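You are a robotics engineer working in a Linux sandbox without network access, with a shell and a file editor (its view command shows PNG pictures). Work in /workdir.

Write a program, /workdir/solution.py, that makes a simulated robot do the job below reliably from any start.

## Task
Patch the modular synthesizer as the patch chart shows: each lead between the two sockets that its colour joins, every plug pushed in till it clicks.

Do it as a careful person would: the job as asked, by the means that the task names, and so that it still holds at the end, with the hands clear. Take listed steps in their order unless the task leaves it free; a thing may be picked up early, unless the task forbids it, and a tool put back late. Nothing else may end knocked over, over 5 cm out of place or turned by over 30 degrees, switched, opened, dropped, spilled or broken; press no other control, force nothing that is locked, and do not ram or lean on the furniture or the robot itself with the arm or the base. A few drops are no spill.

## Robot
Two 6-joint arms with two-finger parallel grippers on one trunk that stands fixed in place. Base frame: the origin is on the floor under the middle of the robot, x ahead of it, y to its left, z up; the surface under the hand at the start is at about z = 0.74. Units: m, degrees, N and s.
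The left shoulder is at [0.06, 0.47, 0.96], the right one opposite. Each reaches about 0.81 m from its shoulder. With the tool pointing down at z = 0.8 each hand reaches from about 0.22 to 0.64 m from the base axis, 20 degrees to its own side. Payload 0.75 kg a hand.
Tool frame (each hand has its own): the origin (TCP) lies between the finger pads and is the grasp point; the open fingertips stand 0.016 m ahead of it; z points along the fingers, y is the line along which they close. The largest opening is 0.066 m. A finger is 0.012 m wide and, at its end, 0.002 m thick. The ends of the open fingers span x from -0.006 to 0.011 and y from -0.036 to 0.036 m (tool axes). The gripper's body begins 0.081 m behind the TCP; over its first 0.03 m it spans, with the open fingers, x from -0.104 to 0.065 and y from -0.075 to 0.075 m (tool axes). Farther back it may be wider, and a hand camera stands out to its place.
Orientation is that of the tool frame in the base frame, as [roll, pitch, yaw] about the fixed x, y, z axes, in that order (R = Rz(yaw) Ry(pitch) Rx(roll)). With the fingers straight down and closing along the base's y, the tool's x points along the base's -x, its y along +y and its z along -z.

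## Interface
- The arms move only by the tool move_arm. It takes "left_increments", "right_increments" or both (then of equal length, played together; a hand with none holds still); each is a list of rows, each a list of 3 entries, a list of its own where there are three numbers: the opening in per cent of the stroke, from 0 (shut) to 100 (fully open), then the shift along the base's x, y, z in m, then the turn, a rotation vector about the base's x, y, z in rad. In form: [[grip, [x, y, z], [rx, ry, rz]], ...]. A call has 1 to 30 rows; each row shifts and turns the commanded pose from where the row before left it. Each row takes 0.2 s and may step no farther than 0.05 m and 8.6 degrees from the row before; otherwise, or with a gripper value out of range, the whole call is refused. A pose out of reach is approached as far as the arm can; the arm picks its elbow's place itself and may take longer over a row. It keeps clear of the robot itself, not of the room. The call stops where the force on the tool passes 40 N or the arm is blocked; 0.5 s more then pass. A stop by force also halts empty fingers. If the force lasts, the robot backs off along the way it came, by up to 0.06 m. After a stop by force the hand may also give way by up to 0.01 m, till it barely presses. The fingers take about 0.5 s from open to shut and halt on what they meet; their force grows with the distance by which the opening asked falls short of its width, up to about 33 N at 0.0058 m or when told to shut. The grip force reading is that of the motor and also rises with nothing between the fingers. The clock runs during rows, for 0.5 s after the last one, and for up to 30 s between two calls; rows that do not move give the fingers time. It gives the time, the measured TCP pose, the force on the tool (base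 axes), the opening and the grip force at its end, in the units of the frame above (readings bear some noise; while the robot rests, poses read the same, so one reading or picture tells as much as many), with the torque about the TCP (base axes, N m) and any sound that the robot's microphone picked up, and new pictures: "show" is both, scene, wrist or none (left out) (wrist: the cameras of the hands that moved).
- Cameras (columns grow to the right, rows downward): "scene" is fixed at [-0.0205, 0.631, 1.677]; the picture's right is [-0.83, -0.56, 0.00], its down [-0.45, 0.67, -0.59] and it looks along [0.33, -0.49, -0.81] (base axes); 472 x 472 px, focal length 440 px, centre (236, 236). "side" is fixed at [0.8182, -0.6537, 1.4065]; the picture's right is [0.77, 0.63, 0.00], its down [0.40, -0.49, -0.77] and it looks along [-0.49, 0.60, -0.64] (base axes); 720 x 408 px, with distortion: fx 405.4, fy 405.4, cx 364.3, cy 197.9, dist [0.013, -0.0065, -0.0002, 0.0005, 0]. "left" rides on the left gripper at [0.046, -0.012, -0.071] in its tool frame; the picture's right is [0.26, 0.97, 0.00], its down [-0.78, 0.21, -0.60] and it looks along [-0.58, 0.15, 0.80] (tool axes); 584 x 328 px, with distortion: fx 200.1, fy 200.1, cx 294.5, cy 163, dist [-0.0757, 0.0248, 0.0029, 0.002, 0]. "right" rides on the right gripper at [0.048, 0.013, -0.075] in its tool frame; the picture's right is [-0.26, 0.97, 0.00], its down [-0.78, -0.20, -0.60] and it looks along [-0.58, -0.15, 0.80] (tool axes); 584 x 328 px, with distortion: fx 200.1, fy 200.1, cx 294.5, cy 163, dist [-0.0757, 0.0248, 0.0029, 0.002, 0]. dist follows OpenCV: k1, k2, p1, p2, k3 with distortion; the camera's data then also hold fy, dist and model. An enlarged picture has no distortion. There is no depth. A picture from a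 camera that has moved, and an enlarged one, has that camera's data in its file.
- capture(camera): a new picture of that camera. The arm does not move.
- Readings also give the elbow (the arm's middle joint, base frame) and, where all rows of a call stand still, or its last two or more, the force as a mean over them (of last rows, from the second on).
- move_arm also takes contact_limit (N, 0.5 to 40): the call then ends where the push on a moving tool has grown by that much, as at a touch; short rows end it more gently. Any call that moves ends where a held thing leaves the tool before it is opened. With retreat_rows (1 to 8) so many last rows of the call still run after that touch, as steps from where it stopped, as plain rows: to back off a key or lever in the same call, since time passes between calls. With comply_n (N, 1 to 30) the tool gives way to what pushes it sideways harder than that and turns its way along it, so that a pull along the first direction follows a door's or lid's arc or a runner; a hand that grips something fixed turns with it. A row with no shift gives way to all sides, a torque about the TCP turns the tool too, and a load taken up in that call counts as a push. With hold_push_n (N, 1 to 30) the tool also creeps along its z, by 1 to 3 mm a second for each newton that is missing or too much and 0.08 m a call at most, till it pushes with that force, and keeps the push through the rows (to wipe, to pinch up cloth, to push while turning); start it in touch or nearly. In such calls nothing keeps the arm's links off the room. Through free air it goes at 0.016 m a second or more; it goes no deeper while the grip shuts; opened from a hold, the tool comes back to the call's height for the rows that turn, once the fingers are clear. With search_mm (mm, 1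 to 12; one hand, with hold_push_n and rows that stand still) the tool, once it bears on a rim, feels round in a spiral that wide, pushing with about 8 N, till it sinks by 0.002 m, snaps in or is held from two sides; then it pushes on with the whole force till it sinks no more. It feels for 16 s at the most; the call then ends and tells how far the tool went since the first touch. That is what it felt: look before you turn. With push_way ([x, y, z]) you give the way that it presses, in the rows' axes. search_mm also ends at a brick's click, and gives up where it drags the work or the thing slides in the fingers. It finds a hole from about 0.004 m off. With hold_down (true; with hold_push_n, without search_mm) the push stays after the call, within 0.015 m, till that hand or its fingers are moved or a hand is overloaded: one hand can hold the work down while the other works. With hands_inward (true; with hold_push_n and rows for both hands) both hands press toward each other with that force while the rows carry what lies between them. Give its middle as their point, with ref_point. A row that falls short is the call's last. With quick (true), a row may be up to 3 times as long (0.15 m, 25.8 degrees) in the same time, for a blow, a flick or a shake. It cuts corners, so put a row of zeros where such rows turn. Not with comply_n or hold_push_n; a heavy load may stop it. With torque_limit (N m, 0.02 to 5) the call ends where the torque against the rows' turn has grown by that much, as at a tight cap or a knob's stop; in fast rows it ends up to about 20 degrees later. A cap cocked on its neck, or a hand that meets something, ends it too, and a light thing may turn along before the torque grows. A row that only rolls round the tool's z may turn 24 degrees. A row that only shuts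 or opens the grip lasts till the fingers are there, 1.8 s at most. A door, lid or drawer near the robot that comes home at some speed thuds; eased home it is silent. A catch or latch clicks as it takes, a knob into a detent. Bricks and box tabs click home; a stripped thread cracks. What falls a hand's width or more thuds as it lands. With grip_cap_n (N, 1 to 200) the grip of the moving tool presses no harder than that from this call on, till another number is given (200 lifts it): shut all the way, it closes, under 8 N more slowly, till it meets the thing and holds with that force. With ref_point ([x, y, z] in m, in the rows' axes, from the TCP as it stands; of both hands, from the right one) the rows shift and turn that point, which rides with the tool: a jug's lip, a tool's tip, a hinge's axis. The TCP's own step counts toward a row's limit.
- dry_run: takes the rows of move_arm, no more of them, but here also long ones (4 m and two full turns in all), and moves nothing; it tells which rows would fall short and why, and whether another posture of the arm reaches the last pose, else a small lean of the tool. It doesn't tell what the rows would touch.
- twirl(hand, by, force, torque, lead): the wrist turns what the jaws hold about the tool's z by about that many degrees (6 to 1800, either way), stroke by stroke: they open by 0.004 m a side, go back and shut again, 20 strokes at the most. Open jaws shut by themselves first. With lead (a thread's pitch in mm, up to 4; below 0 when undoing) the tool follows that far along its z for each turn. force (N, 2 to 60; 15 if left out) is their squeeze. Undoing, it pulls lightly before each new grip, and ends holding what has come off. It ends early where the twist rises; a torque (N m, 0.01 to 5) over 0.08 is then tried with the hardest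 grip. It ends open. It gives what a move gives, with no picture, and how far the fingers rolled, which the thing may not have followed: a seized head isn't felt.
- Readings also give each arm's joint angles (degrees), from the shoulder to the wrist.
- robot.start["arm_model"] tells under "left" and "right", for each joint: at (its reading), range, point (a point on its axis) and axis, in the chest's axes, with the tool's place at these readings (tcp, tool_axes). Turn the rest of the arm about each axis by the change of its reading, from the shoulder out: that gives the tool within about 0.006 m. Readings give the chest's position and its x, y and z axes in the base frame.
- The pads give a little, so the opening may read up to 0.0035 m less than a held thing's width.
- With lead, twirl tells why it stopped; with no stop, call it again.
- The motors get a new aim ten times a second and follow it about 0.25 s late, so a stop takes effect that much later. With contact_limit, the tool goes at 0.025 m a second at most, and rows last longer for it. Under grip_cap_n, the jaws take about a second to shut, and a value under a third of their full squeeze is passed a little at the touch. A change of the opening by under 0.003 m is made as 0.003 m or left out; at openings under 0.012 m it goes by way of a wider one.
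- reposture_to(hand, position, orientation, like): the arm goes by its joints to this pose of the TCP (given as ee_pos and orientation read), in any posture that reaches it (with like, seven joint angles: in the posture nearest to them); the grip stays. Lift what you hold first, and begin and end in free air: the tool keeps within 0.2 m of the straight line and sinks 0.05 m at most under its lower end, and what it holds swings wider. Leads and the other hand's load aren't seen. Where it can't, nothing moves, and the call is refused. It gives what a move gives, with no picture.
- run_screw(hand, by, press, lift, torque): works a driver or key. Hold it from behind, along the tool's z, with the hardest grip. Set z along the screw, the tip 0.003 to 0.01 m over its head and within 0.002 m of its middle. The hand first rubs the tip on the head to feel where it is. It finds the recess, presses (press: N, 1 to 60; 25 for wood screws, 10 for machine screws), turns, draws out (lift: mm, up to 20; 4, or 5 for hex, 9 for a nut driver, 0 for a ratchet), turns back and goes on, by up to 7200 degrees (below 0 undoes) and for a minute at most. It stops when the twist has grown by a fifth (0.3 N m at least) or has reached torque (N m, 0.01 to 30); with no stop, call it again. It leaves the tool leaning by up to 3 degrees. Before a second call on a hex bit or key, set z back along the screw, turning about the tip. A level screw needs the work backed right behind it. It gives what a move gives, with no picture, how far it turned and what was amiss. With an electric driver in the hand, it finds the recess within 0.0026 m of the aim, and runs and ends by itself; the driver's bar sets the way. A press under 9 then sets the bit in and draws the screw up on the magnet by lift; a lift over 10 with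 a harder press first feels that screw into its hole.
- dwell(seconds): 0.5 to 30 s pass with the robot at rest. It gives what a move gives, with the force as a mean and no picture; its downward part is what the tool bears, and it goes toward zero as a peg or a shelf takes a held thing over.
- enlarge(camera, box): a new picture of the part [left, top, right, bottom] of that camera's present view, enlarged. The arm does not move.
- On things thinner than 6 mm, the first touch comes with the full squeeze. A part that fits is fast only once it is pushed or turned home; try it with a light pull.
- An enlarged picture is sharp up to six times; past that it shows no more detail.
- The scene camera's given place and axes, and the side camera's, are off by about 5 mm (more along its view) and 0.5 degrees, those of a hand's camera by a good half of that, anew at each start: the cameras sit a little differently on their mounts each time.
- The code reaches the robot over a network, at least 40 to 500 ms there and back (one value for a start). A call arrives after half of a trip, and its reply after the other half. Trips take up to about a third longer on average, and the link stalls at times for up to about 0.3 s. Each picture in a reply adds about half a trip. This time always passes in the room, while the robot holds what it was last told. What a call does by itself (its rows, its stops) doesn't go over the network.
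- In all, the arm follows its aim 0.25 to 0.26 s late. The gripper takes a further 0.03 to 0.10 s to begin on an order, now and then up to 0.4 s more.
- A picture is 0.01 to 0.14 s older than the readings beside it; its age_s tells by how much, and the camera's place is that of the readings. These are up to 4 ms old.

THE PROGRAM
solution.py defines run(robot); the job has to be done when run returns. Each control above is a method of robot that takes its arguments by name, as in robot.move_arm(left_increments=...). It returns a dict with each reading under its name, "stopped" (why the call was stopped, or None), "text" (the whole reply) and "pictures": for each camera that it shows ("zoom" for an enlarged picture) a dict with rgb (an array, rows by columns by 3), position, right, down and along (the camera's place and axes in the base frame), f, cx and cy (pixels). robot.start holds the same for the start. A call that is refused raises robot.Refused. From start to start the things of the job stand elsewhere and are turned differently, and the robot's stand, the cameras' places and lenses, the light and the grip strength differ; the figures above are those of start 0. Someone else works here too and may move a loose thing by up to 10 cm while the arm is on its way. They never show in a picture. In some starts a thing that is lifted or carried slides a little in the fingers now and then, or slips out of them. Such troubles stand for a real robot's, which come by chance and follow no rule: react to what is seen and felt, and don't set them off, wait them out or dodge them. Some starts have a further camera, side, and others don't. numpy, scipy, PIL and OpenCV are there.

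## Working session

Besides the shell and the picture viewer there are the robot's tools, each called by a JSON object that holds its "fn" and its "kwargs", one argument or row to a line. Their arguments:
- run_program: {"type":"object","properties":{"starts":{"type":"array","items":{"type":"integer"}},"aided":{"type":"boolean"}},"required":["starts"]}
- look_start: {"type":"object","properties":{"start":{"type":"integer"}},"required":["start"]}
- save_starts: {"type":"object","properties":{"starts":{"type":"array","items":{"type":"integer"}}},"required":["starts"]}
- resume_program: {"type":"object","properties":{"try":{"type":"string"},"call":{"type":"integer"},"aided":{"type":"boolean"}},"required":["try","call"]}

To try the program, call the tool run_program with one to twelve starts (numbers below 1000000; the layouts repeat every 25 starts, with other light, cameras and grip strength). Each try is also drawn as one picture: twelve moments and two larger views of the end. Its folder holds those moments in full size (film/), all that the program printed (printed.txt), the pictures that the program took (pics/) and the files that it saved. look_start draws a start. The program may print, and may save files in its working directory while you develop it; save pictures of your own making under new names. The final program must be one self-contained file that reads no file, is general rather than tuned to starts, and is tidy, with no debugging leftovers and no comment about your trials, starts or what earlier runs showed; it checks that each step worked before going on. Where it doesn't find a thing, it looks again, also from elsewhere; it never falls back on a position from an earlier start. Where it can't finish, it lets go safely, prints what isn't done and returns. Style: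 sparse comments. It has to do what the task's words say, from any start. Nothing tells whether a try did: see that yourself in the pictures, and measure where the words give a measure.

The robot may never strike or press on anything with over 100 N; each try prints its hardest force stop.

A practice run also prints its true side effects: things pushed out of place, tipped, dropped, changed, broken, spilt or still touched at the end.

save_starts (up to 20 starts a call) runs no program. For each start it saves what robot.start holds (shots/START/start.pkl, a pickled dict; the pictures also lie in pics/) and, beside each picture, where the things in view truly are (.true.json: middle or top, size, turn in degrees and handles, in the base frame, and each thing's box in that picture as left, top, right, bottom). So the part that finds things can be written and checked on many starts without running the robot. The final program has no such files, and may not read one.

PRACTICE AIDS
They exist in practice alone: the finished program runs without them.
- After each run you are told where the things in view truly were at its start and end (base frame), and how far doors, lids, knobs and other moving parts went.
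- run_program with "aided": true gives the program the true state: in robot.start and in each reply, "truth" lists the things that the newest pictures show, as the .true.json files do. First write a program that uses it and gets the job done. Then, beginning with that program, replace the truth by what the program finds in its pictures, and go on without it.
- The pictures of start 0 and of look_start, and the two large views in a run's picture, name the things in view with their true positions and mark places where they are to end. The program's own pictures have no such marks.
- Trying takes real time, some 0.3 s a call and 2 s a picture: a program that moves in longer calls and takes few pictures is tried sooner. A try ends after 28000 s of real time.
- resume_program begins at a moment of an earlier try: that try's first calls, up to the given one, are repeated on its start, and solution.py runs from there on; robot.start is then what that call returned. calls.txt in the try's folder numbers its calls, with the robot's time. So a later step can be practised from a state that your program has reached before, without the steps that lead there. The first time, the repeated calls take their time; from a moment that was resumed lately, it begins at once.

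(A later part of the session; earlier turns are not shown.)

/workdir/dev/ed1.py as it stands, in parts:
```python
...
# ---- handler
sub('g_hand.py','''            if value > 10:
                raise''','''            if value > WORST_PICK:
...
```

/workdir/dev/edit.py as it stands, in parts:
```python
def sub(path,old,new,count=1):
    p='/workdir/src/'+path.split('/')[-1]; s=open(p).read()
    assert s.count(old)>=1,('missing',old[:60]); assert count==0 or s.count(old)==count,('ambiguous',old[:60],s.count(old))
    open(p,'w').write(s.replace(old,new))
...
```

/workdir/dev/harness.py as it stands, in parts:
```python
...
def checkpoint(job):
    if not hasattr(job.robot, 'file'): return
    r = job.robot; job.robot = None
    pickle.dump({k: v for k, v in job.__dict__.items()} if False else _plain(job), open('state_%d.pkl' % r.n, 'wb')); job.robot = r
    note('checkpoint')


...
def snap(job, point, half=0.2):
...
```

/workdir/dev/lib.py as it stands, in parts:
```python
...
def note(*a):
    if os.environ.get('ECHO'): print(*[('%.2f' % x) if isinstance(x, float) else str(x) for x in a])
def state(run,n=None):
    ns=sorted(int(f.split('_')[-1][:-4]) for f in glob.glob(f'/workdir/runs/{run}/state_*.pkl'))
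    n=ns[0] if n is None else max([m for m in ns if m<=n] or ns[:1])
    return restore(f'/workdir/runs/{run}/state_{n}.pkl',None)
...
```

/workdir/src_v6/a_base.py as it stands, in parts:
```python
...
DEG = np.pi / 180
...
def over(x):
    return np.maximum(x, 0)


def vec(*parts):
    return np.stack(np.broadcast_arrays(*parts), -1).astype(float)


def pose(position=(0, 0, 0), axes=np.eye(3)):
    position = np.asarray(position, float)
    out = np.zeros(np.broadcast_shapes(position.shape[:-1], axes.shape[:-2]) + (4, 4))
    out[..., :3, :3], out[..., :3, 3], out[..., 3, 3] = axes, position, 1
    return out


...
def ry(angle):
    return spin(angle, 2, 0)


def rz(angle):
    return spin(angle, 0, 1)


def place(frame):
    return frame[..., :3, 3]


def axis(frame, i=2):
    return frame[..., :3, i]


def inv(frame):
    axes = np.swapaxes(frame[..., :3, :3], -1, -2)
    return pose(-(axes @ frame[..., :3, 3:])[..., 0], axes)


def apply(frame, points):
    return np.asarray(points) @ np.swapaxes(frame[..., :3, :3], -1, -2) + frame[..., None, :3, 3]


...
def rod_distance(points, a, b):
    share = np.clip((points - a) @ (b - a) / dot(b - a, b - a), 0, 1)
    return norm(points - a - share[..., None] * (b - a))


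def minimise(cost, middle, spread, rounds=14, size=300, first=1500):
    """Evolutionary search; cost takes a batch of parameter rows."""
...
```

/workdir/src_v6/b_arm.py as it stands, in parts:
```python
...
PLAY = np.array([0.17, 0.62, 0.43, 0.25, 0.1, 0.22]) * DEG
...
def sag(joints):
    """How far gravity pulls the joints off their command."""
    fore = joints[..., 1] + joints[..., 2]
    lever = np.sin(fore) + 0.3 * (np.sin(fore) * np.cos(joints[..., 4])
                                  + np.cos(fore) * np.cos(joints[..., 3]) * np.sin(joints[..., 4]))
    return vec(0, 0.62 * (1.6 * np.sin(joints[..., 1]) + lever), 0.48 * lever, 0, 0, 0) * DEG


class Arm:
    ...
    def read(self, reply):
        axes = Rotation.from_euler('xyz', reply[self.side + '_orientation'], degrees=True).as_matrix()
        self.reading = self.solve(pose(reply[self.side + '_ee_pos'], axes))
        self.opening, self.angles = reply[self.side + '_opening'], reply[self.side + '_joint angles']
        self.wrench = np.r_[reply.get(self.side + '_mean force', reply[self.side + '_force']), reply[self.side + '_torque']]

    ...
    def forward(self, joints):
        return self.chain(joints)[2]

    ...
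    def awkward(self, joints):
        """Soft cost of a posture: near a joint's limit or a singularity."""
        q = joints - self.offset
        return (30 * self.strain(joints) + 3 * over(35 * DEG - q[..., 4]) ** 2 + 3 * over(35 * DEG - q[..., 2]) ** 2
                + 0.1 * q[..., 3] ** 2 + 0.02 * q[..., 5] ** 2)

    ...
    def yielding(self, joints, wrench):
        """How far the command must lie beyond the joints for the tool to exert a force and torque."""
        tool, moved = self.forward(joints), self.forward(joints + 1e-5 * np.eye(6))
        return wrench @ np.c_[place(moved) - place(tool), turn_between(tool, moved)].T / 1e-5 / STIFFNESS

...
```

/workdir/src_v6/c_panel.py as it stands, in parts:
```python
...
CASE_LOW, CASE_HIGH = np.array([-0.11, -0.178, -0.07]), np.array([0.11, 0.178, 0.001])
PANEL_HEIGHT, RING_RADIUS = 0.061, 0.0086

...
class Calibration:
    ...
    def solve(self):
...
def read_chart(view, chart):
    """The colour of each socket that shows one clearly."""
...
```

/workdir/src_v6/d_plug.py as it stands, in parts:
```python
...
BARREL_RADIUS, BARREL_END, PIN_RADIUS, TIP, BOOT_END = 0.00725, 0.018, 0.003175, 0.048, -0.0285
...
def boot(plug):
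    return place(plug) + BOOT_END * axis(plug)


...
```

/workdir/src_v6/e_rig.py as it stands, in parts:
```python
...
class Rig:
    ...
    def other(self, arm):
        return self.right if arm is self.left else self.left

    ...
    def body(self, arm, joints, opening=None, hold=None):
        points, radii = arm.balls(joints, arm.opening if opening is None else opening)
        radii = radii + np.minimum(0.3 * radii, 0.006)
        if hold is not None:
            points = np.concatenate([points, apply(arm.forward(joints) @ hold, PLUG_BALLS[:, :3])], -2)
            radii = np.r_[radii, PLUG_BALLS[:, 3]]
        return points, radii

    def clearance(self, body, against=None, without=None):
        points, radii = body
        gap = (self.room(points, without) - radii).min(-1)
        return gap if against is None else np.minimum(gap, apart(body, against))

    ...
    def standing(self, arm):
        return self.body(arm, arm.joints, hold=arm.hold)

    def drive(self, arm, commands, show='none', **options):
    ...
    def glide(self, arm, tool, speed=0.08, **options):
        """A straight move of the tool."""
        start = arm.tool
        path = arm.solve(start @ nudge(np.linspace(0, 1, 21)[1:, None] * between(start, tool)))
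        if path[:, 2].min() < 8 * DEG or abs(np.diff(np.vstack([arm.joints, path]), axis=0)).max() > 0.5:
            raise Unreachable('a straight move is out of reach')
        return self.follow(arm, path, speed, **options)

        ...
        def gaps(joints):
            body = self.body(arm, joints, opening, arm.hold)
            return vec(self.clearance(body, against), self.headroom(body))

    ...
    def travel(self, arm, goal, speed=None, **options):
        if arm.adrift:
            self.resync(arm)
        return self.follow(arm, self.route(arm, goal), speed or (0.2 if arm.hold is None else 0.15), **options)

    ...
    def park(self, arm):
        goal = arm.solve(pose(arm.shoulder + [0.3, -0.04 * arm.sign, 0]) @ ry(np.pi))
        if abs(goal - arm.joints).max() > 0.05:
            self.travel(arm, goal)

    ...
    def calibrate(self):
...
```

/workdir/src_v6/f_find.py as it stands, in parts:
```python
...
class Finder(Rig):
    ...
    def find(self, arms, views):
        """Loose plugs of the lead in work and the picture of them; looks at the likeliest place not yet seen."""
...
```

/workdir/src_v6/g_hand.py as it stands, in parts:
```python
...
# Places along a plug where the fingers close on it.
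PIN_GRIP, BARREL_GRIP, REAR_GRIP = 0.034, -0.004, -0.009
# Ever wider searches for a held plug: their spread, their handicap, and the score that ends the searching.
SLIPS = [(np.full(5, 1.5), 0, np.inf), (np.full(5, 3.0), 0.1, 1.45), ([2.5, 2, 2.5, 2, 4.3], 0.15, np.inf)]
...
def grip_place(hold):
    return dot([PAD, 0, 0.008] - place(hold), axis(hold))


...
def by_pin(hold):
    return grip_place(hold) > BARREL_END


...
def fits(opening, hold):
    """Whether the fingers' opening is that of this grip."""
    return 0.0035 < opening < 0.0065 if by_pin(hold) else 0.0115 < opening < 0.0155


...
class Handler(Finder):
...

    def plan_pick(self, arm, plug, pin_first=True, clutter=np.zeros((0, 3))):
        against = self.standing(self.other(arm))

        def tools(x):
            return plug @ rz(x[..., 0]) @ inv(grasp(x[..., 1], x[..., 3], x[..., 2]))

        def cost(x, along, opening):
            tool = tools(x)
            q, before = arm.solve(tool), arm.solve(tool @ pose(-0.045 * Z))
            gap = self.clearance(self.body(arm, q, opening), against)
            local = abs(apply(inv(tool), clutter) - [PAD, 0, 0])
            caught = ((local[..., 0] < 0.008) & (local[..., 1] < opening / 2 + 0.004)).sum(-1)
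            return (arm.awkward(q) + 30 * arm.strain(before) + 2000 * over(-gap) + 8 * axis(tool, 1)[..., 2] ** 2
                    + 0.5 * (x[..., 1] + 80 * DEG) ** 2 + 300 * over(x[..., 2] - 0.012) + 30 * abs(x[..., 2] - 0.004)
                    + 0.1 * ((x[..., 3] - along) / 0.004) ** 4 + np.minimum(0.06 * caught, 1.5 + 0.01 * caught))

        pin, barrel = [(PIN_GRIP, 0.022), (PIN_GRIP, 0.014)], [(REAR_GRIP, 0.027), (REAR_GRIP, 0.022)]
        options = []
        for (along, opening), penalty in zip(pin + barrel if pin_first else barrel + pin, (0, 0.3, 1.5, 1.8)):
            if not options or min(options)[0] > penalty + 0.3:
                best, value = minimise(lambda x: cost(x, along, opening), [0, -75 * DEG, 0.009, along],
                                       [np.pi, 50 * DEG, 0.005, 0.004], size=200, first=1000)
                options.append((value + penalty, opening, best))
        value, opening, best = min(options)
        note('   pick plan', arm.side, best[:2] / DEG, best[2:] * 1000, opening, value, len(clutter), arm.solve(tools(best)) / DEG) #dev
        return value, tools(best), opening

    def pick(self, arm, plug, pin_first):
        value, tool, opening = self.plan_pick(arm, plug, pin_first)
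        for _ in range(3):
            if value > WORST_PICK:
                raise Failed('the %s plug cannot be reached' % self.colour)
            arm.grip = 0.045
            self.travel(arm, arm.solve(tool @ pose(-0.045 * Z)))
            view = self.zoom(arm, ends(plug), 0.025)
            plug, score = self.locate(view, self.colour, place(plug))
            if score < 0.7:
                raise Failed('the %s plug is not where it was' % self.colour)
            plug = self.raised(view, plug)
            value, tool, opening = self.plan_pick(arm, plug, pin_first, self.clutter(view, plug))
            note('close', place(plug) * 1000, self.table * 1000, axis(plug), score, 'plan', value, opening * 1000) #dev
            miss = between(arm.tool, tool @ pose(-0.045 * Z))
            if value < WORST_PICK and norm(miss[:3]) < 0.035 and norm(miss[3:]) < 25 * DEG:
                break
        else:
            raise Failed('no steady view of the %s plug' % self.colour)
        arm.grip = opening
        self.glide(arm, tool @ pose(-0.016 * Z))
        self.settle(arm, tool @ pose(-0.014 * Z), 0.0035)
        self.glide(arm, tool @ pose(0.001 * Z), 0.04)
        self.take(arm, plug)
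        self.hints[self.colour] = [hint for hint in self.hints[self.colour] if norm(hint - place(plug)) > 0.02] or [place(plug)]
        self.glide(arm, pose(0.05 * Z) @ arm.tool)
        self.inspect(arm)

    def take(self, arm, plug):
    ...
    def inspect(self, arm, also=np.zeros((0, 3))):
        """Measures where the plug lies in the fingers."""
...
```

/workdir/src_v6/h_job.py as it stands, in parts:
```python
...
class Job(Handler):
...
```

```bash
cd /workdir/dev; export OMP_NUM_THREADS=1; cat edit.py
cat > q1.py <<'E'
from edit import *
sub('c_panel.py',"""PANEL_HEIGHT, RING""","""FEET = np.array([[x, y, -0.061] for x in (-0.085, 0.085) for y in (-0.155, 0.155)])
PANEL_HEIGHT, RING""")
sub('g_hand.py',"""PIN_GRIP, BARREL_GRIP, REAR_GRIP = 0.034, -0.004, -0.009
""","""PIN_GRIP, BARREL_GRIP, REAR_GRIP, BOOT_GRIP = 0.034, -0.004, -0.009, -0.0255
# Ways to pick a plug up: the place along it and the fingers' opening.
BY_PIN, BY_BARREL, BY_BOOT = ([(PIN_GRIP, 0.022), (PIN_GRIP, 0.014)], [(REAR_GRIP, 0.027), (REAR_GRIP, 0.022)],
                              [(BOOT_GRIP, 0.027), (BOOT_GRIP, 0.02)])
""")
sub('g_hand.py',"""    return 0.0035 < opening < 0.0065 if by_pin(hold) else 0.0115 < opening < 0.0155
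""","""    if grip_place(hold) < -BARREL_END:
        return 0.0045 < opening < 0.009
    return 0.0035 < opening < 0.0065 if by_pin(hold) else 0.0115 < opening < 0.0155
""")
sub('g_hand.py',"def plan_pick(self, arm, plug, pin_first=True, clutter","def plan_pick(self, arm, plug, grips, clutter")
sub('g_hand.py',"""        pin, barrel = [(PIN_GRIP, 0.022), (PIN_GRIP, 0.014)], [(REAR_GRIP, 0.027), (REAR_GRIP, 0.022)]
""","")
sub('g_hand.py',"zip(pin + barrel if pin_first else barrel + pin, (0","zip(grips, (0")
sub('g_hand.py',"def pick(self, arm, plug, pin_first):\n        value, tool, opening = self.plan_pick(arm, plug, pin_first)","def pick(self, arm, plug, grips):\n        value, tool, opening = self.plan_pick(arm, plug, grips)")
sub('g_hand.py',"self.plan_pick(arm, plug, pin_first, self","self.plan_pick(arm, plug, grips, self")
sub('g_hand.py',"""        self.glide(arm, pose(0.05 * Z) @ arm.tool)
        self.inspect(arm)
""","""        self.glide(arm, pose(0.05 * Z) @ arm.tool)
""")
E
python3 q1.py; cat > x15.py <<'E'
def tug(J,arm,tool,way,force,sway=2):
    joints = arm.solve(tool)
    friction = 0.8 * PLAY * np.sign(arm.solve(pose(0.004*way) @ tool) - joints) * [0, 1, 1, 0, 0, 0]
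    turn, radius = np.arange(8) * np.pi / 4, sway * np.array([0.4, 0.8, 1, 1, 0.8, 0.5, 0.2, 0])
    commands = joints - arm.offset - sag(joints) + friction + arm.yielding(joints, np.c_[force*way+vec(radius * np.cos(turn), radius * np.sin(turn), 0), np.zeros((8,3))])
    commands += np.outer(over(1 - np.arange(1, 9) / 5), arm.command - commands[-1])
    return J.drive(arm, commands)

def plan_pull(self, arm, foot):
    """Joint angles along a straight way up from a foot"""
    against = self.standing(self.other(arm))
    def joints(x):
        plug = pose(foot + [[0,0,0.27],[0,0,0.41],[0,0,0.55]]) @ (rz(x[...,0]) @ ry(x[...,1]) @ rz(x[...,2]))[...,None,:,:] @ pose(-BOOT_END*Z)
        return arm.solve(plug @ inv(arm.hold))
    def cost(x):
        q=joints(x); body=self.body(arm,q[...,0,:],hold=arm.hold)
        return arm.awkward(q).sum(-1)+200*over(0.04-self.clearance(body,against))+3*x[...,1]**2
    best,value=minimise(cost,[0,0,0],[np.pi,0.4,np.pi],size=150,first=800)
    note('pull plan',best/DEG,value,joints(best)/DEG)
    return joints(best)

def experiment(robot):
    start=int(os.getcwd().split('start')[-1]); lay=start%25; var=start//25
    J=Job(robot); J.calibrate(); J.patch=J.read_chart()
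    J.colour={4:'orange',6:'blue',7:'red'}[lay]
    plugs,view=J.find(J.arms,14)
    arm=J.left if lay==4 else J.right
    plugs.sort(key=lambda p:-arm.sign*place(p)@axis(J.panel,1))
    plug=plugs[-(var%2)]; note('VAR',var,len(plugs))
    J.park(J.other(arm))
    feet=apply(J.panel,FEET); gaps=rod_distance(feet,boot(plug),boot(plug)-0.22*axis(plug)); note('feet',gaps*1000)
    foot=apply(J.panel,FEET*[1,1.15,1])[gaps.argmin()]
    J.pick(arm,plug,BY_BOOT)
    checkpoint(J)
    def truth():
        r=robot.capture(camera='scene')
        return [np.round(np.array(t['centre'])*1000).astype(int).tolist() for t in r['truth'] if 'amplifier' in t['name'] or J.colour+' synthesizer plug' in t['name'] or t['name']=='modular synthesizer']
    try:
        path=plan_pull(J,arm,foot)
        J.travel(arm,path[0],0.09); note('LOW',place(arm.tool)*1000,arm.wrench[:3],truth())
        base=arm.forward(path[0])
        if var//2!=1:
            full=np.vstack([np.linspace(path[0],path[1],8)[:-1],np.linspace(path[1],path[2],8)])
            cmds=arm.commands(full,0.015 if var<2 else 0.03)
            for part in np.array_split(cmds,10):
                J.drive(arm,part); note('PULL',place(arm.tool)[2]*1000,arm.wrench[:3],arm.opening*1000,truth())
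        else:
            force=12
            for _ in range(45):
                z=place(arm.tool)[2]
                tug(J,arm,pose((z+0.004-place(base)[2])*Z)@base,Z,force)
                gain=place(arm.tool)[2]-z
                note('PULL',force,place(arm.tool)[2]*1000,arm.wrench[:3],arm.opening*1000,truth() if force>20 else '')
                force=np.clip(force+(4 if gain<0.003 else -4 if gain>0.025 else 0),12,34)
                if place(arm.tool-base)[2]>0.27: break
        note('END',truth()); snap(J,foot+0.1*Z,0.4)
    except Failed as e:
        note('TROUBLE',e); snap(J,foot,0.25)
E
cat > q2.py <<'E'
from lib import *
exec(open('x15.py').read())
os.environ['ECHO']='1'
for run in ('022_start31',):
    J=state(run); arm=J.right
    for f in (0,2): plan_pull(J,arm,apply(J.panel,FEET*[1,1.15,1])[f])
    plan_pull(J,arm,np.array([0.535,-0.24,0.74]))
    J.left.hold=arm.hold; plan_pull(J,J.left,np.array([0.52,0.08,0.74]))
E
python3 q2.py; cd ..; python3 dev/build.py dev/x15.py
```

```text
def sub(path,old,new,count=1):
    p='/workdir/src/'+path.split('/')[-1]; s=open(p).read()
    assert s.count(old)>=1,('missing',old[:60]); assert count==0 or s.count(old)==count,('ambiguous',old[:60],s.count(old))
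    open(p,'w').write(s.replace(old,new))
def cut(path,first,nxt,new):
    p='/workdir/src/'+path.split('/')[-1]; s=open(p).read(); assert s.count(first)==1,('first',first,s.count(first))
    a=s.index(first); b=s.index(nxt,a+1) if nxt else len(s); open(p,'w').write(s[:a]+new+s[b:])
pull plan [ -6.12   8.37 -13.59] 1.04 [[ 71.6   49.32  73.12 -92.68  93.18 121.43]
 [ 71.6   38.7   62.89 -93.63  92.02 100.58]
 [ 71.6   40.18  33.4  -94.16  90.08  72.64]]
pull plan [-162.77  -11.76 -188.2 ] 1.26 [[  49.93   47.95   72.8  -120.96   49.82  131.91]
 [  49.93   38.16   61.24 -101.33   41.93  104.06]
 [  49.93   41.61   28.34  -69.01   44.57   60.68]]
pull plan [150.42  -9.38 169.34] 1.05 [[ 49.68  48.45  73.89 -92.48  91.47 121.64]
 [ 49.68  37.97  63.32 -92.84  90.48 100.61]
 [ 49.68  39.67  33.49 -92.73  89.08  72.51]]
pull plan [-3.78  9.66 11.51] 1.05 [[ -59.24   48.86   72.89  105.17   71.67 -121.78]
 [ -59.24   38.57   62.15   97.4    67.5   -99.75]
 [ -59.24   40.8    31.38   85.11   66.85  -68.74]]
2016 lines
```

{"fn": "run_program", "kwargs": {
  "starts": [6,31,56,81,106,7,32,57,82,107],
  "aided": true
}}

```text
start 6: the program ran to its end; ended at 116 s after 35 calls; force stops 0; side effects: none; picture: runs/023_start6/film.png
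truly, at the start (base frame, m): red synthesizer lead middle [0.3, -0.117, 0.743]; red synthesizer plug middle [0.445, -0.148, 0.747], turned 69.0 degrees; red synthesizer plug middle [0.429, -0.189, 0.747], turned 69.0 degrees; yellow synthesizer lead middle [0.401, 0.402, 0.743]; yellow synthesizer plug middle [0.529, 0.477, 0.747], turned 112.0 degrees; yellow synthesizer plug middle [0.546, 0.436, 0.747], turned 112.0 degrees; blue synthesizer lead middle [0.481, -0.075, 0.743]; blue synthesizer plug middle [0.621, -0.124, 0.747], turned 63.0 degrees; blue synthesizer plug middle [0.601, -0.163, 0.747], turned 63.0 degrees; green synthesizer lead middle [0.406, 0.649, 0.743]; green synthesizer plug middle [0.552, 0.621, 0.747], turned 70.0 degrees; green synthesizer plug middle [0.537, 0.579, 0.747], turned 70.0 degrees; orange synthesizer lead middle [0.3, 0.361, 0.744]; orange synthesizer plug middle [0.449, 0.368, 0.748], turned 86.0 degrees; orange synthesizer plug middle [0.444, 0.324, 0.747], turned 84.0 degrees; modular synthesizer middle [0.482, 0.107, 0.771], turned -84.0 degrees
truly, at the end (base frame, m): red synthesizer lead middle [0.3, -0.117, 0.743]; red synthesizer plug middle [0.445, -0.148, 0.747], turned 69.0 degrees; red synthesizer plug middle [0.429, -0.189, 0.747], turned 69.0 degrees; yellow synthesizer lead middle [0.401, 0.402, 0.743]; yellow synthesizer plug middle [0.529, 0.477, 0.747], turned 112.0 degrees; yellow synthesizer plug middle [0.546, 0.436, 0.747], turned 112.0 degrees; blue synthesizer lead middle [0.482, -0.075, 0.743]; blue synthesizer plug middle [0.621, -0.124, 0.747], turned 63.0 degrees; blue synthesizer plug middle [0.603, -0.162, 0.747], turned 61.0 degrees; green synthesizer lead middle [0.406, 0.649, 0.743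]; green synthesizer plug middle [0.552, 0.621, 0.747], turned 70.0 degrees; green synthesizer plug middle [0.537, 0.579, 0.747], turned 70.0 degrees; orange synthesizer lead middle [0.3, 0.361, 0.744]; orange synthesizer plug middle [0.449, 0.368, 0.748], turned 86.0 degrees; orange synthesizer plug middle [0.444, 0.324, 0.747], turned 84.0 degrees; modular amplifier knob middle [0.558, -0.018, 0.807], turned to -0.0 degrees (shut -135.0, open 135.0)
truly, parts that move: modular keys knob turns from -135 (shut) to 135 (open) degrees: -0 at the start, -0 to -0 on the way, -0 at the end; modular oscillator knob turns from -135 (shut) to 135 (open) degrees: -0 at the start, -0 to -0 on the way, -0 at the end; modular envelope knob turns from -135 (shut) to 135 (open) degrees: -0 at the start, -0 to -0 on the way, -0 at the end; modular amplifier knob turns from -135 (shut) to 135 (open) degrees: -0 at the start, -0 to -0 on the way, -0 at the end
<run_path>.Failed: the right hand missed the plug

start 31: the program ran to its end; ended at 112 s after 33 calls; force stops 0; side effects: none; picture: runs/023_start31/film.png
truly, at the start (base frame, m): red synthesizer lead middle [0.3, -0.117, 0.743]; red synthesizer plug middle [0.445, -0.148, 0.747], turned 69.0 degrees; red synthesizer plug middle [0.429, -0.189, 0.747], turned 69.0 degrees; yellow synthesizer lead middle [0.401, 0.402, 0.743]; yellow synthesizer plug middle [0.529, 0.477, 0.747], turned 112.0 degrees; yellow synthesizer plug middle [0.546, 0.436, 0.747], turned 112.0 degrees; blue synthesizer lead middle [0.481, -0.075, 0.743]; blue synthesizer plug middle [0.621, -0.124, 0.747], turned 63.0 degrees; blue synthesizer plug middle [0.601, -0.163, 0.747], turned 63.0 degrees; green synthesizer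 lead middle [0.406, 0.649, 0.743]; green synthesizer plug middle [0.552, 0.621, 0.747], turned 70.0 degrees; green synthesizer plug middle [0.537, 0.579, 0.747], turned 70.0 degrees; orange synthesizer lead middle [0.3, 0.361, 0.744]; orange synthesizer plug middle [0.449, 0.368, 0.748], turned 86.0 degrees; orange synthesizer plug middle [0.444, 0.324, 0.747], turned 84.0 degrees; modular synthesizer middle [0.482, 0.107, 0.771], turned -84.0 degrees
truly, at the end (base frame, m): red synthesizer lead middle [0.3, -0.117, 0.743]; red synthesizer plug middle [0.445, -0.148, 0.747], turned 69.0 degrees; red synthesizer plug middle [0.429, -0.189, 0.747], turned 69.0 degrees; yellow synthesizer lead middle [0.401, 0.402, 0.743]; yellow synthesizer plug middle [0.529, 0.477, 0.747], turned 112.0 degrees; yellow synthesizer plug middle [0.546, 0.436, 0.747], turned 112.0 degrees; blue synthesizer lead middle [0.481, -0.074, 0.743]; blue synthesizer plug middle [0.622, -0.123, 0.747], turned 60.0 degrees; blue synthesizer plug middle [0.601, -0.163, 0.747], turned 63.0 degrees; green synthesizer lead middle [0.406, 0.649, 0.743]; green synthesizer plug middle [0.552, 0.621, 0.747], turned 70.0 degrees; green synthesizer plug middle [0.537, 0.579, 0.747], turned 70.0 degrees; orange synthesizer lead middle [0.3, 0.361, 0.744]; orange synthesizer plug middle [0.449, 0.368, 0.748], turned 86.0 degrees; orange synthesizer plug middle [0.444, 0.324, 0.747], turned 84.0 degrees; modular amplifier knob middle [0.558, -0.018, 0.807], turned to -0.0 degrees (shut -135.0, open 135.0)
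truly, parts that move: modular keys knob turns from -135 (shut) to 135 (open) degrees: -0 at the start, -0 to -0 on the way, -0 at the end; modular oscillator knob turns from -135 (shut) to 135 (open) degrees: -0 at the start, -0 to -0 on the way, -0 at the end; modular envelope knob turns from -135 (shut) to 135 (open) degrees: -0 at the start, -0 to -0 on the way, -0 at the end; modular amplifier knob turns from -135 (shut) to 135 (open) degrees: -0 at the start, -0 to -0 on the way, -0 at the end
<run_path>.Failed: the right hand missed the plug

start 56: the program ran to its end; ended at 159 s after 53 calls; force stops 0; side effects: ms blue lead b is still touched; picture: runs/023_start56/film.png
truly, at the start (base frame, m): red synthesizer lead middle [0.3, -0.117, 0.743]; red synthesizer plug middle [0.445, -0.148, 0.747], turned 69.0 degrees; red synthesizer plug middle [0.429, -0.189, 0.747], turned 69.0 degrees; yellow synthesizer lead middle [0.401, 0.402, 0.743]; yellow synthesizer plug middle [0.529, 0.477, 0.747], turned 112.0 degrees; yellow synthesizer plug middle [0.546, 0.436, 0.747], turned 112.0 degrees; blue synthesizer lead middle [0.481, -0.075, 0.743]; blue synthesizer plug middle [0.621, -0.124, 0.747], turned 63.0 degrees; blue synthesizer plug middle [0.601, -0.163, 0.747], turned 63.0 degrees; green synthesizer lead middle [0.406, 0.649, 0.743]; green synthesizer plug middle [0.552, 0.621, 0.747], turned 70.0 degrees; green synthesizer plug middle [0.537, 0.579, 0.747], turned 70.0 degrees; orange synthesizer lead middle [0.3, 0.361, 0.744]; orange synthesizer plug middle [0.449, 0.368, 0.748], turned 86.0 degrees; orange synthesizer plug middle [0.444, 0.324, 0.747], turned 84.0 degrees; modular synthesizer middle [0.482,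 0.107, 0.771], turned -84.0 degrees
truly, at the end (base frame, m): red synthesizer lead middle [0.3, -0.117, 0.743]; red synthesizer plug middle [0.445, -0.148, 0.747], turned 69.0 degrees; red synthesizer plug middle [0.429, -0.189, 0.747], turned 69.0 degrees; yellow synthesizer lead middle [0.401, 0.402, 0.743]; yellow synthesizer plug middle [0.529, 0.477, 0.747], turned 112.0 degrees; yellow synthesizer plug middle [0.546, 0.436, 0.747], turned 112.0 degrees; blue synthesizer lead middle [0.424, -0.064, 0.832]; blue synthesizer plug middle [0.546, -0.093, 0.748], turned 51.0 degrees; blue synthesizer plug middle [0.415, -0.068, 1.063], turned 65.0 degrees; green synthesizer lead middle [0.406, 0.649, 0.743]; green synthesizer plug middle [0.552, 0.621, 0.747], turned 70.0 degrees; green synthesizer plug middle [0.537, 0.579, 0.747], turned 70.0 degrees; orange synthesizer lead middle [0.3, 0.361, 0.744]; orange synthesizer plug middle [0.449, 0.368, 0.748], turned 86.0 degrees; orange synthesizer plug middle [0.444, 0.324, 0.747], turned 84.0 degrees; modular amplifier knob middle [0.558, -0.018, 0.807], turned to 0.0 degrees (shut -135.0, open 135.0)
truly, parts that move: modular keys knob turns from -135 (shut) to 135 (open) degrees: -0 at the start, -0 to -0 on the way, -0 at the end; modular oscillator knob turns from -135 (shut) to 135 (open) degrees: -0 at the start, -0 to -0 on the way, -0 at the end; modular envelope knob turns from -135 (shut) to 135 (open) degrees: -0 at the start, -0 to -0 on the way, -0 at the end; modular amplifier knob turns from -135 (shut) to 135 (open) degrees: -0 at the start, -0 to -0 on the way, 0 at the end

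start 81: the program ran to its end; ended at 109 s after 37 calls; force stops 1, the hardest at 40 N; side effects: ms blue lead a is still touched; picture: runs/023_start81/film.png
truly, at the start (base frame, m): red synthesizer lead middle [0.3, -0.117, 0.743]; red synthesizer plug middle [0.445, -0.148, 0.747], turned 69.0 degrees; red synthesizer plug middle [0.429, -0.189, 0.747], turned 69.0 degrees; yellow synthesizer lead middle [0.401, 0.402, 0.743]; yellow synthesizer plug middle [0.529, 0.477, 0.747], turned 112.0 degrees; yellow synthesizer plug middle [0.546, 0.436, 0.747], turned 112.0 degrees; blue synthesizer lead middle [0.481, -0.075, 0.743]; blue synthesizer plug middle [0.621, -0.124, 0.747], turned 63.0 degrees; blue synthesizer plug middle [0.601, -0.163, 0.747], turned 63.0 degrees; green synthesizer lead middle [0.406, 0.649, 0.743]; green synthesizer plug middle [0.552, 0.621, 0.747], turned 70.0 degrees; green synthesizer plug middle [0.537, 0.579, 0.747], turned 70.0 degrees; orange synthesizer lead middle [0.3, 0.361, 0.744]; orange synthesizer plug middle [0.449, 0.368, 0.748], turned 86.0 degrees; orange synthesizer plug middle [0.444, 0.324, 0.747], turned 84.0 degrees; modular keys knob middle [0.532, 0.244, 0.807], turned to -0.0 degrees (shut -135.0, open 135.0)
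truly, at the end (base frame, m): red synthesizer lead middle [0.3, -0.117, 0.743]; red synthesizer plug middle [0.445, -0.148, 0.747], turned 69.0 degrees; red synthesizer plug middle [0.429, -0.189, 0.747], turned 69.0 degrees; yellow synthesizer lead middle [0.401, 0.402, 0.743]; yellow synthesizer plug middle [0.529, 0.477, 0.747], turned 112.0 degrees; yellow synthesizer plug middle [0.546, 0.436, 0.747], turned 112.0 degrees; blue synthesizer lead middle [0.466, -0.092, 0.771]; blue synthesizer plug middle [0.502, -0.128, 0.928], turned 52.0 degrees; blue synthesizer plug middle [0.596, -0.161, 0.747], turned 67.0 degrees; green synthesizer lead middle [0.406, 0.649, 0.743]; green synthesizer plug middle [0.552, 0.621, 0.747], turned 70.0 degrees; green synthesizer plug middle [0.537, 0.579, 0.747], turned 70.0 degrees; orange synthesizer lead middle [0.3, 0.361, 0.744]; orange synthesizer plug middle [0.449, 0.368, 0.748], turned 86.0 degrees; orange synthesizer plug middle [0.444, 0.324, 0.747], turned 84.0 degrees; modular amplifier knob middle [0.558, -0.018, 0.807], turned to 0.0 degrees (shut -135.0, open 135.0)
truly, parts that move: modular keys knob turns from -135 (shut) to 135 (open) degrees: -0 at the start, -0 to -0 on the way, -0 at the end; modular oscillator knob turns from -135 (shut) to 135 (open) degrees: -0 at the start, -0 to -0 on the way, -0 at the end; modular envelope knob turns from -135 (shut) to 135 (open) degrees: -0 at the start, -0 to -0 on the way, -0 at the end; modular amplifier knob turns from -135 (shut) to 135 (open) degrees: -0 at the start, -0 to -0 on the way, 0 at the end

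start 106: the program ran to its end; ended at 122 s after 43 calls; force stops 0; side effects: ms blue lead b is still touched; picture: runs/023_start106/film.png
truly, at the start (base frame, m): red synthesizer lead middle [0.3, -0.117, 0.743]; red synthesizer plug middle [0.445, -0.148, 0.747], turned 69.0 degrees; red synthesizer plug middle [0.429, -0.189, 0.747], turned 69.0 degrees; yellow synthesizer lead middle [0.401, 0.402, 0.743]; yellow synthesizer plug middle [0.529, 0.477, 0.747], turned 112.0 degrees; yellow synthesizer plug middle [0.546, 0.436, 0.747], turned 112.0 degrees; blue synthesizer lead middle [0.481, -0.075, 0.743]; blue synthesizer plug middle [0.621, -0.124, 0.747], turned 63.0 degrees; blue synthesizer plug middle [0.601, -0.163, 0.747], turned 63.0 degrees; green synthesizer lead middle [0.406, 0.649, 0.743]; green synthesizer plug middle [0.552, 0.621, 0.747], turned 70.0 degrees; green synthesizer plug middle [0.537, 0.579, 0.747], turned 70.0 degrees; orange synthesizer lead middle [0.3, 0.361, 0.744]; orange synthesizer plug middle [0.449, 0.368, 0.748], turned 86.0 degrees; orange synthesizer plug middle [0.444, 0.324, 0.747], turned 84.0 degrees; modular keys knob middle [0.532, 0.244, 0.807], turned to -0.0 degrees (shut -135.0, open 135.0)
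truly, at the end (base frame, m): red synthesizer lead middle [0.3, -0.117, 0.743]; red synthesizer plug middle [0.445, -0.148, 0.747], turned 69.0 degrees; red synthesizer plug middle [0.429, -0.189, 0.747], turned 69.0 degrees; yellow synthesizer lead middle [0.401, 0.402, 0.743]; yellow synthesizer plug middle [0.529, 0.477, 0.747], turned 112.0 degrees; yellow synthesizer plug middle [0.546, 0.436, 0.747], turned 112.0 degrees; blue synthesizer lead middle [0.42, -0.066, 0.846]; blue synthesizer plug middle [0.515, -0.101, 0.748], turned 39.0 degrees; blue synthesizer plug middle [0.427, -0.063, 1.084], turned 68.0 degrees; green synthesizer lead middle [0.406, 0.649, 0.743]; green synthesizer plug middle [0.552, 0.621, 0.747], turned 70.0 degrees; green synthesizer plug middle [0.537, 0.579, 0.747], turned 70.0 degrees; orange synthesizer lead middle [0.3, 0.361, 0.744]; orange synthesizer plug middle [0.449, 0.368, 0.748], turned 86.0 degrees; orange synthesizer plug middle [0.444, 0.324, 0.747], turned 84.0 degrees; modular amplifier knob middle [0.558, -0.018, 0.807], turned to 0.0 degrees (shut -135.0, open 135.0)
truly, parts that move: modular keys knob turns from -135 (shut) to 135 (open) degrees: -0 at the start, -0 to -0 on the way, -0 at the end; modular oscillator knob turns from -135 (shut) to 135 (open) degrees: -0 at the start, -0 to -0 on the way, -0 at the end; modular envelope knob turns from -135 (shut) to 135 (open) degrees: -0 at the start, -0 to -0 on the way, -0 at the end; modular amplifier knob turns from -135 (shut) to 135 (open) degrees: -0 at the start, -0 to -0 on the way, 0 at the end

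start 7: the program ran to its end; ended at 128 s after 48 calls; force stops 0; side effects: ms red lead b is still touched; picture: runs/023_start7/film.png
truly, at the start (base frame, m): red synthesizer lead middle [0.56, -0.203, 0.743]; red synthesizer plug middle [0.7, -0.25, 0.747], turned 63.0 degrees; red synthesizer plug middle [0.68, -0.29, 0.747], turned 63.0 degrees; yellow synthesizer lead middle [0.54, 0.215, 0.745]; yellow synthesizer plug middle [0.657, 0.302, 0.747], turned 114.0 degrees; yellow synthesizer plug middle [0.675, 0.261, 0.747], turned 114.0 degrees; blue synthesizer lead middle [0.319, -0.336, 0.742]; blue synthesizer plug middle [0.455, -0.395, 0.747], turned 59.0 degrees; blue synthesizer plug middle [0.432, -0.432, 0.747], turned 59.0 degrees; green synthesizer lead middle [0.372, 0.435, 0.743]; green synthesizer plug middle [0.521, 0.438, 0.747], turned 83.0 degrees; green synthesizer plug middle [0.515, 0.394, 0.747], turned 83.0 degrees; orange synthesizer lead middle [0.345, 0.312, 0.743]; orange synthesizer plug middle [0.474, 0.239, 0.747], turned 52.0 degrees; orange synthesizer plug middle [0.447, 0.204, 0.747], turned 52.0 degrees; modular synthesizer middle [0.498, -0.048, 0.771], turned -105.0 degrees
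truly, at the end (base frame, m): red synthesizer lead middle [0.552, -0.222, 0.86]; red synthesizer plug middle [0.616, -0.136, 0.751], turned 17.0 degrees; red synthesizer plug middle [0.552, -0.233, 1.102], turned -175.0 degrees; yellow synthesizer lead middle [0.54, 0.215, 0.745]; yellow synthesizer plug middle [0.657, 0.302, 0.747], turned 114.0 degrees; yellow synthesizer plug middle [0.675, 0.261, 0.747], turned 114.0 degrees; blue synthesizer lead middle [0.319, -0.336, 0.742]; blue synthesizer plug middle [0.455, -0.395, 0.747], turned 59.0 degrees; blue synthesizer plug middle [0.432, -0.432, 0.747], turned 59.0 degrees; green synthesizer lead middle [0.372, 0.435, 0.743]; green synthesizer plug middle [0.521, 0.438, 0.747], turned 83.0 degrees; green synthesizer plug middle [0.515, 0.394, 0.747], turned 83.0 degrees; orange synthesizer lead middle [0.345, 0.312, 0.743]; orange synthesizer plug middle [0.474, 0.239, 0.747], turned 52.0 degrees; orange synthesizer plug middle [0.447, 0.204, 0.747], turned 52.0 degrees; modular amplifier knob middle [0.525, -0.192, 0.807], turned to -0.0 degrees (shut -135.0, open 135.0)
truly, parts that move: modular amplifier knob turns from -135 (shut) to 135 (open) degrees: -0 at the start, -0 to -0 on the way, -0 at the end; modular oscillator knob turns from -135 (shut) to 135 (open) degrees: -0 at the start, -0 to -0 on the way, -0 at the end; modular envelope knob turns from -135 (shut) to 135 (open) degrees: -0 at the start, -0 to -0 on the way, -0 at the end; modular keys knob turns from -135 (shut) to 135 (open) degrees: -0 at the start, -0 to -0 on the way, -0 at the end

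start 32: the program ran to its end; ended at 107 s after 35 calls; force stops 0; side effects: none; picture: runs/023_start32/film.png
truly, at the start (base frame, m): red synthesizer lead middle [0.56, -0.203, 0.743]; red synthesizer plug middle [0.7, -0.25, 0.747], turned 63.0 degrees; red synthesizer plug middle [0.68, -0.29, 0.747], turned 63.0 degrees; yellow synthesizer lead middle [0.54, 0.215, 0.745]; yellow synthesizer plug middle [0.657, 0.302, 0.747], turned 114.0 degrees; yellow synthesizer plug middle [0.675, 0.261, 0.747], turned 114.0 degrees; blue synthesizer lead middle [0.319, -0.336, 0.742]; blue synthesizer plug middle [0.455, -0.395, 0.747], turned 59.0 degrees; blue synthesizer plug middle [0.432, -0.432, 0.747], turned 59.0 degrees; green synthesizer lead middle [0.372, 0.435, 0.743]; green synthesizer plug middle [0.521, 0.438, 0.747], turned 83.0 degrees; green synthesizer plug middle [0.515, 0.394, 0.747], turned 83.0 degrees; orange synthesizer lead middle [0.345, 0.312, 0.743]; orange synthesizer plug middle [0.474, 0.239, 0.747], turned 52.0 degrees; orange synthesizer plug middle [0.447, 0.204, 0.747], turned 52.0 degrees; modular amplifier knob middle [0.525, -0.192, 0.807], turned to -0.0 degrees (shut -135.0, open 135.0)
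truly, at the end (base frame, m): red synthesizer lead middle [0.56, -0.203, 0.743]; red synthesizer plug middle [0.7, -0.25, 0.747], turned 63.0 degrees; red synthesizer plug middle [0.681, -0.289, 0.747], turned 60.0 degrees; yellow synthesizer lead middle [0.54, 0.215, 0.745]; yellow synthesizer plug middle [0.657, 0.302, 0.747], turned 114.0 degrees; yellow synthesizer plug middle [0.675, 0.261, 0.747], turned 114.0 degrees; blue synthesizer lead middle [0.319, -0.336, 0.742]; blue synthesizer plug middle [0.455, -0.395, 0.747], turned 59.0 degrees; blue synthesizer plug middle [0.432, -0.432, 0.747], turned 59.0 degrees; green synthesizer lead middle [0.372, 0.435, 0.743]; green synthesizer plug middle [0.521, 0.438, 0.747], turned 83.0 degrees; green synthesizer plug middle [0.515, 0.394, 0.747], turned 83.0 degrees; orange synthesizer lead middle [0.345, 0.312, 0.743]; orange synthesizer plug middle [0.474, 0.239, 0.747], turned 52.0 degrees; orange synthesizer plug middle [0.447, 0.204, 0.747], turned 52.0 degrees; modular amplifier knob middle [0.525, -0.192, 0.807], turned to -0.0 degrees (shut -135.0, open 135.0)
truly, parts that move: modular amplifier knob turns from -135 (shut) to 135 (open) degrees: -0 at the start, -0 to -0 on the way, -0 at the end; modular oscillator knob turns from -135 (shut) to 135 (open) degrees: -0 at the start, -0 to -0 on the way, -0 at the end; modular envelope knob turns from -135 (shut) to 135 (open) degrees: -0 at the start, -0 to -0 on the way, -0 at the end; modular keys knob turns from -135 (shut) to 135 (open) degrees: -0 at the start, -0 to -0 on the way, -0 at the end; modular filter knob turns from -135 (shut) to 135 (open) degrees: -0 at the start, -0 to -0 on the way, -0 at the end
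<run_path>.Failed: the right hand missed the plug

start 57: the program ran to its end; ended at 150 s after 59 calls; force stops 0; side effects: ms red lead b is still touched; picture: runs/023_start57/film.png
truly, at the start (base frame, m): red synthesizer lead middle [0.559, -0.203, 0.743]; red synthesizer plug middle [0.7, -0.25, 0.747], turned 63.0 degrees; red synthesizer plug middle [0.68, -0.29, 0.747], turned 63.0 degrees; yellow synthesizer lead middle [0.54, 0.215, 0.745]; yellow synthesizer plug middle [0.658, 0.302, 0.747], turned 114.0 degrees; yellow synthesizer plug middle [0.676, 0.261, 0.747], turned 114.0 degrees; blue synthesizer lead middle [0.318, -0.336, 0.742]; blue synthesizer plug middle [0.455, -0.395, 0.747], turned 59.0 degrees; blue synthesizer plug middle [0.432, -0.432, 0.747], turned 59.0 degrees; green synthesizer lead middle [0.373, 0.435, 0.743]; green synthesizer plug middle [0.521, 0.438, 0.747], turned 83.0 degrees; green synthesizer plug middle [0.515, 0.394, 0.747], turned 83.0 degrees; orange synthesizer lead middle [0.345, 0.312, 0.743]; orange synthesizer plug middle [0.474, 0.239, 0.747], turned 52.0 degrees; orange synthesizer plug middle [0.447, 0.204, 0.747], turned 52.0 degrees; modular amplifier knob middle [0.525, -0.192, 0.807], turned to -0.0 degrees (shut -135.0, open 135.0)
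truly, at the end (base frame, m): red synthesizer lead middle [0.55, -0.22, 0.86]; red synthesizer plug middle [0.615, -0.135, 0.75], turned -35.0 degrees; red synthesizer plug middle [0.54, -0.238, 1.104], turned 180.0 degrees; yellow synthesizer lead middle [0.54, 0.215, 0.745]; yellow synthesizer plug middle [0.658, 0.302, 0.747], turned 114.0 degrees; yellow synthesizer plug middle [0.676, 0.261, 0.747], turned 114.0 degrees; blue synthesizer lead middle [0.318, -0.336, 0.742]; blue synthesizer plug middle [0.455, -0.395, 0.747], turned 59.0 degrees; blue synthesizer plug middle [0.432, -0.432, 0.747], turned 59.0 degrees; green synthesizer lead middle [0.373, 0.435, 0.743]; green synthesizer plug middle [0.521, 0.438, 0.747], turned 83.0 degrees; green synthesizer plug middle [0.515, 0.394, 0.747], turned 83.0 degrees; orange synthesizer lead middle [0.345, 0.312, 0.743]; orange synthesizer plug middle [0.474, 0.239, 0.747], turned 52.0 degrees; orange synthesizer plug middle [0.447, 0.204, 0.747], turned 52.0 degrees; modular amplifier knob middle [0.525, -0.192, 0.807], turned to -0.0 degrees (shut -135.0, open 135.0)
truly, parts that move: modular amplifier knob turns from -135 (shut) to 135 (open) degrees: -0 at the start, -0 to -0 on the way, -0 at the end; modular oscillator knob turns from -135 (shut) to 135 (open) degrees: -0 at the start, -0 to -0 on the way, -0 at the end; modular envelope knob turns from -135 (shut) to 135 (open) degrees: -0 at the start, -0 to -0 on the way, -0 at the end; modular keys knob turns from -135 (shut) to 135 (open) degrees: -0 at the start, -0 to -0 on the way, -0 at the end

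start 82: the program ran to its end; ended at 151 s after 58 calls; force stops 0; side effects: ms red lead b is still touched; picture: runs/023_start82/film.png
truly, at the start (base frame, m): red synthesizer lead middle [0.559, -0.203, 0.743]; red synthesizer plug middle [0.7, -0.25, 0.747], turned 63.0 degrees; red synthesizer plug middle [0.68, -0.29, 0.747], turned 63.0 degrees; yellow synthesizer lead middle [0.54, 0.215, 0.745]; yellow synthesizer plug middle [0.658, 0.302, 0.747], turned 114.0 degrees; yellow synthesizer plug middle [0.676, 0.261, 0.747], turned 114.0 degrees; blue synthesizer lead middle [0.318, -0.336, 0.742]; blue synthesizer plug middle [0.455, -0.395, 0.747], turned 59.0 degrees; blue synthesizer plug middle [0.432, -0.432, 0.747], turned 59.0 degrees; green synthesizer lead middle [0.373, 0.435, 0.743]; green synthesizer plug middle [0.521, 0.438, 0.747], turned 83.0 degrees; green synthesizer plug middle [0.515, 0.394, 0.747], turned 83.0 degrees; orange synthesizer lead middle [0.345, 0.312, 0.743]; orange synthesizer plug middle [0.474, 0.239, 0.747], turned 52.0 degrees; orange synthesizer plug middle [0.447, 0.204, 0.747], turned 52.0 degrees; modular synthesizer middle [0.498, -0.049, 0.771], turned -105.0 degrees
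truly, at the end (base frame, m): red synthesizer lead middle [0.552, -0.219, 0.854]; red synthesizer plug middle [0.622, -0.131, 0.75], turned 15.0 degrees; red synthesizer plug middle [0.544, -0.245, 1.094], turned -175.0 degrees; yellow synthesizer lead middle [0.54, 0.215, 0.745]; yellow synthesizer plug middle [0.658, 0.302, 0.747], turned 114.0 degrees; yellow synthesizer plug middle [0.676, 0.261, 0.747], turned 114.0 degrees; blue synthesizer lead middle [0.318, -0.336, 0.742]; blue synthesizer plug middle [0.455, -0.395, 0.747], turned 59.0 degrees; blue synthesizer plug middle [0.432, -0.432, 0.747], turned 59.0 degrees; green synthesizer lead middle [0.373, 0.435, 0.743]; green synthesizer plug middle [0.521, 0.438, 0.747], turned 83.0 degrees; green synthesizer plug middle [0.515, 0.394, 0.747], turned 83.0 degrees; orange synthesizer lead middle [0.345, 0.312, 0.743]; orange synthesizer plug middle [0.474, 0.239, 0.747], turned 52.0 degrees; orange synthesizer plug middle [0.447, 0.204, 0.747], turned 52.0 degrees; modular amplifier knob middle [0.525, -0.192, 0.807], turned to -0.0 degrees (shut -135.0, open 135.0)
truly, parts that move: modular amplifier knob turns from -135 (shut) to 135 (open) degrees: -0 at the start, -0 to -0 on the way, -0 at the end; modular keys knob turns from -135 (shut) to 135 (open) degrees: -0 at the start, -0 to -0 on the way, -0 at the end; modular oscillator knob turns from -135 (shut) to 135 (open) degrees: -0 at the start, -0 to -0 on the way, -0 at the end; modular envelope knob turns from -135 (shut) to 135 (open) degrees: -0 at the start, -0 to -0 on the way, -0 at the end

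start 107: the program ran to its end; ended at 112 s after 37 calls; force stops 0; side effects: ms red lead b is still touched; picture: runs/023_start107/film.png
truly, at the start (base frame, m): red synthesizer lead middle [0.56, -0.203, 0.743]; red synthesizer plug middle [0.7, -0.25, 0.747], turned 63.0 degrees; red synthesizer plug middle [0.68, -0.29, 0.747], turned 63.0 degrees; yellow synthesizer lead middle [0.54, 0.215, 0.745]; yellow synthesizer plug middle [0.657, 0.302, 0.747], turned 114.0 degrees; yellow synthesizer plug middle [0.675, 0.261, 0.747], turned 114.0 degrees; blue synthesizer lead middle [0.319, -0.336, 0.742]; blue synthesizer plug middle [0.455, -0.395, 0.747], turned 59.0 degrees; blue synthesizer plug middle [0.432, -0.432, 0.747], turned 59.0 degrees; green synthesizer lead middle [0.372, 0.435, 0.743]; green synthesizer plug middle [0.521, 0.438, 0.747], turned 83.0 degrees; green synthesizer plug middle [0.515, 0.394, 0.747], turned 83.0 degrees; orange synthesizer lead middle [0.345, 0.312, 0.743]; orange synthesizer plug middle [0.474, 0.239, 0.747], turned 52.0 degrees; orange synthesizer plug middle [0.447, 0.204, 0.747], turned 52.0 degrees; modular amplifier knob middle [0.525, -0.192, 0.807], turned to -0.0 degrees (shut -135.0, open 135.0)
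truly, at the end (base frame, m): red synthesizer lead middle [0.564, -0.213, 0.808]; red synthesizer plug middle [0.697, -0.209, 0.748], turned 61.0 degrees; red synthesizer plug middle [0.548, -0.24, 1.018], turned 178.0 degrees; yellow synthesizer lead middle [0.54, 0.215, 0.745]; yellow synthesizer plug middle [0.657, 0.302, 0.747], turned 114.0 degrees; yellow synthesizer plug middle [0.675, 0.261, 0.747], turned 114.0 degrees; blue synthesizer lead middle [0.319, -0.336, 0.742]; blue synthesizer plug middle [0.455, -0.395, 0.747], turned 59.0 degrees; blue synthesizer plug middle [0.432, -0.432, 0.747], turned 59.0 degrees; green synthesizer lead middle [0.372, 0.435, 0.743]; green synthesizer plug middle [0.521, 0.438, 0.747], turned 83.0 degrees; green synthesizer plug middle [0.515, 0.394, 0.747], turned 83.0 degrees; orange synthesizer lead middle [0.345, 0.312, 0.743]; orange synthesizer plug middle [0.474, 0.239, 0.747], turned 52.0 degrees; orange synthesizer plug middle [0.447, 0.204, 0.747], turned 52.0 degrees; modular amplifier knob middle [0.525, -0.192, 0.807], turned to -0.0 degrees (shut -135.0, open 135.0)
truly, parts that move: modular amplifier knob turns from -135 (shut) to 135 (open) degrees: -0 at the start, -0 to -0 on the way, -0 at the end; modular oscillator knob turns from -135 (shut) to 135 (open) degrees: -0 at the start, -0 to -0 on the way, -0 at the end; modular envelope knob turns from -135 (shut) to 135 (open) degrees: -0 at the start, -0 to -0 on the way, -0 at the end; modular keys knob turns from -135 (shut) to 135 (open) degrees: -0 at the start, -0 to -0 on the way, -0 at the end
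```

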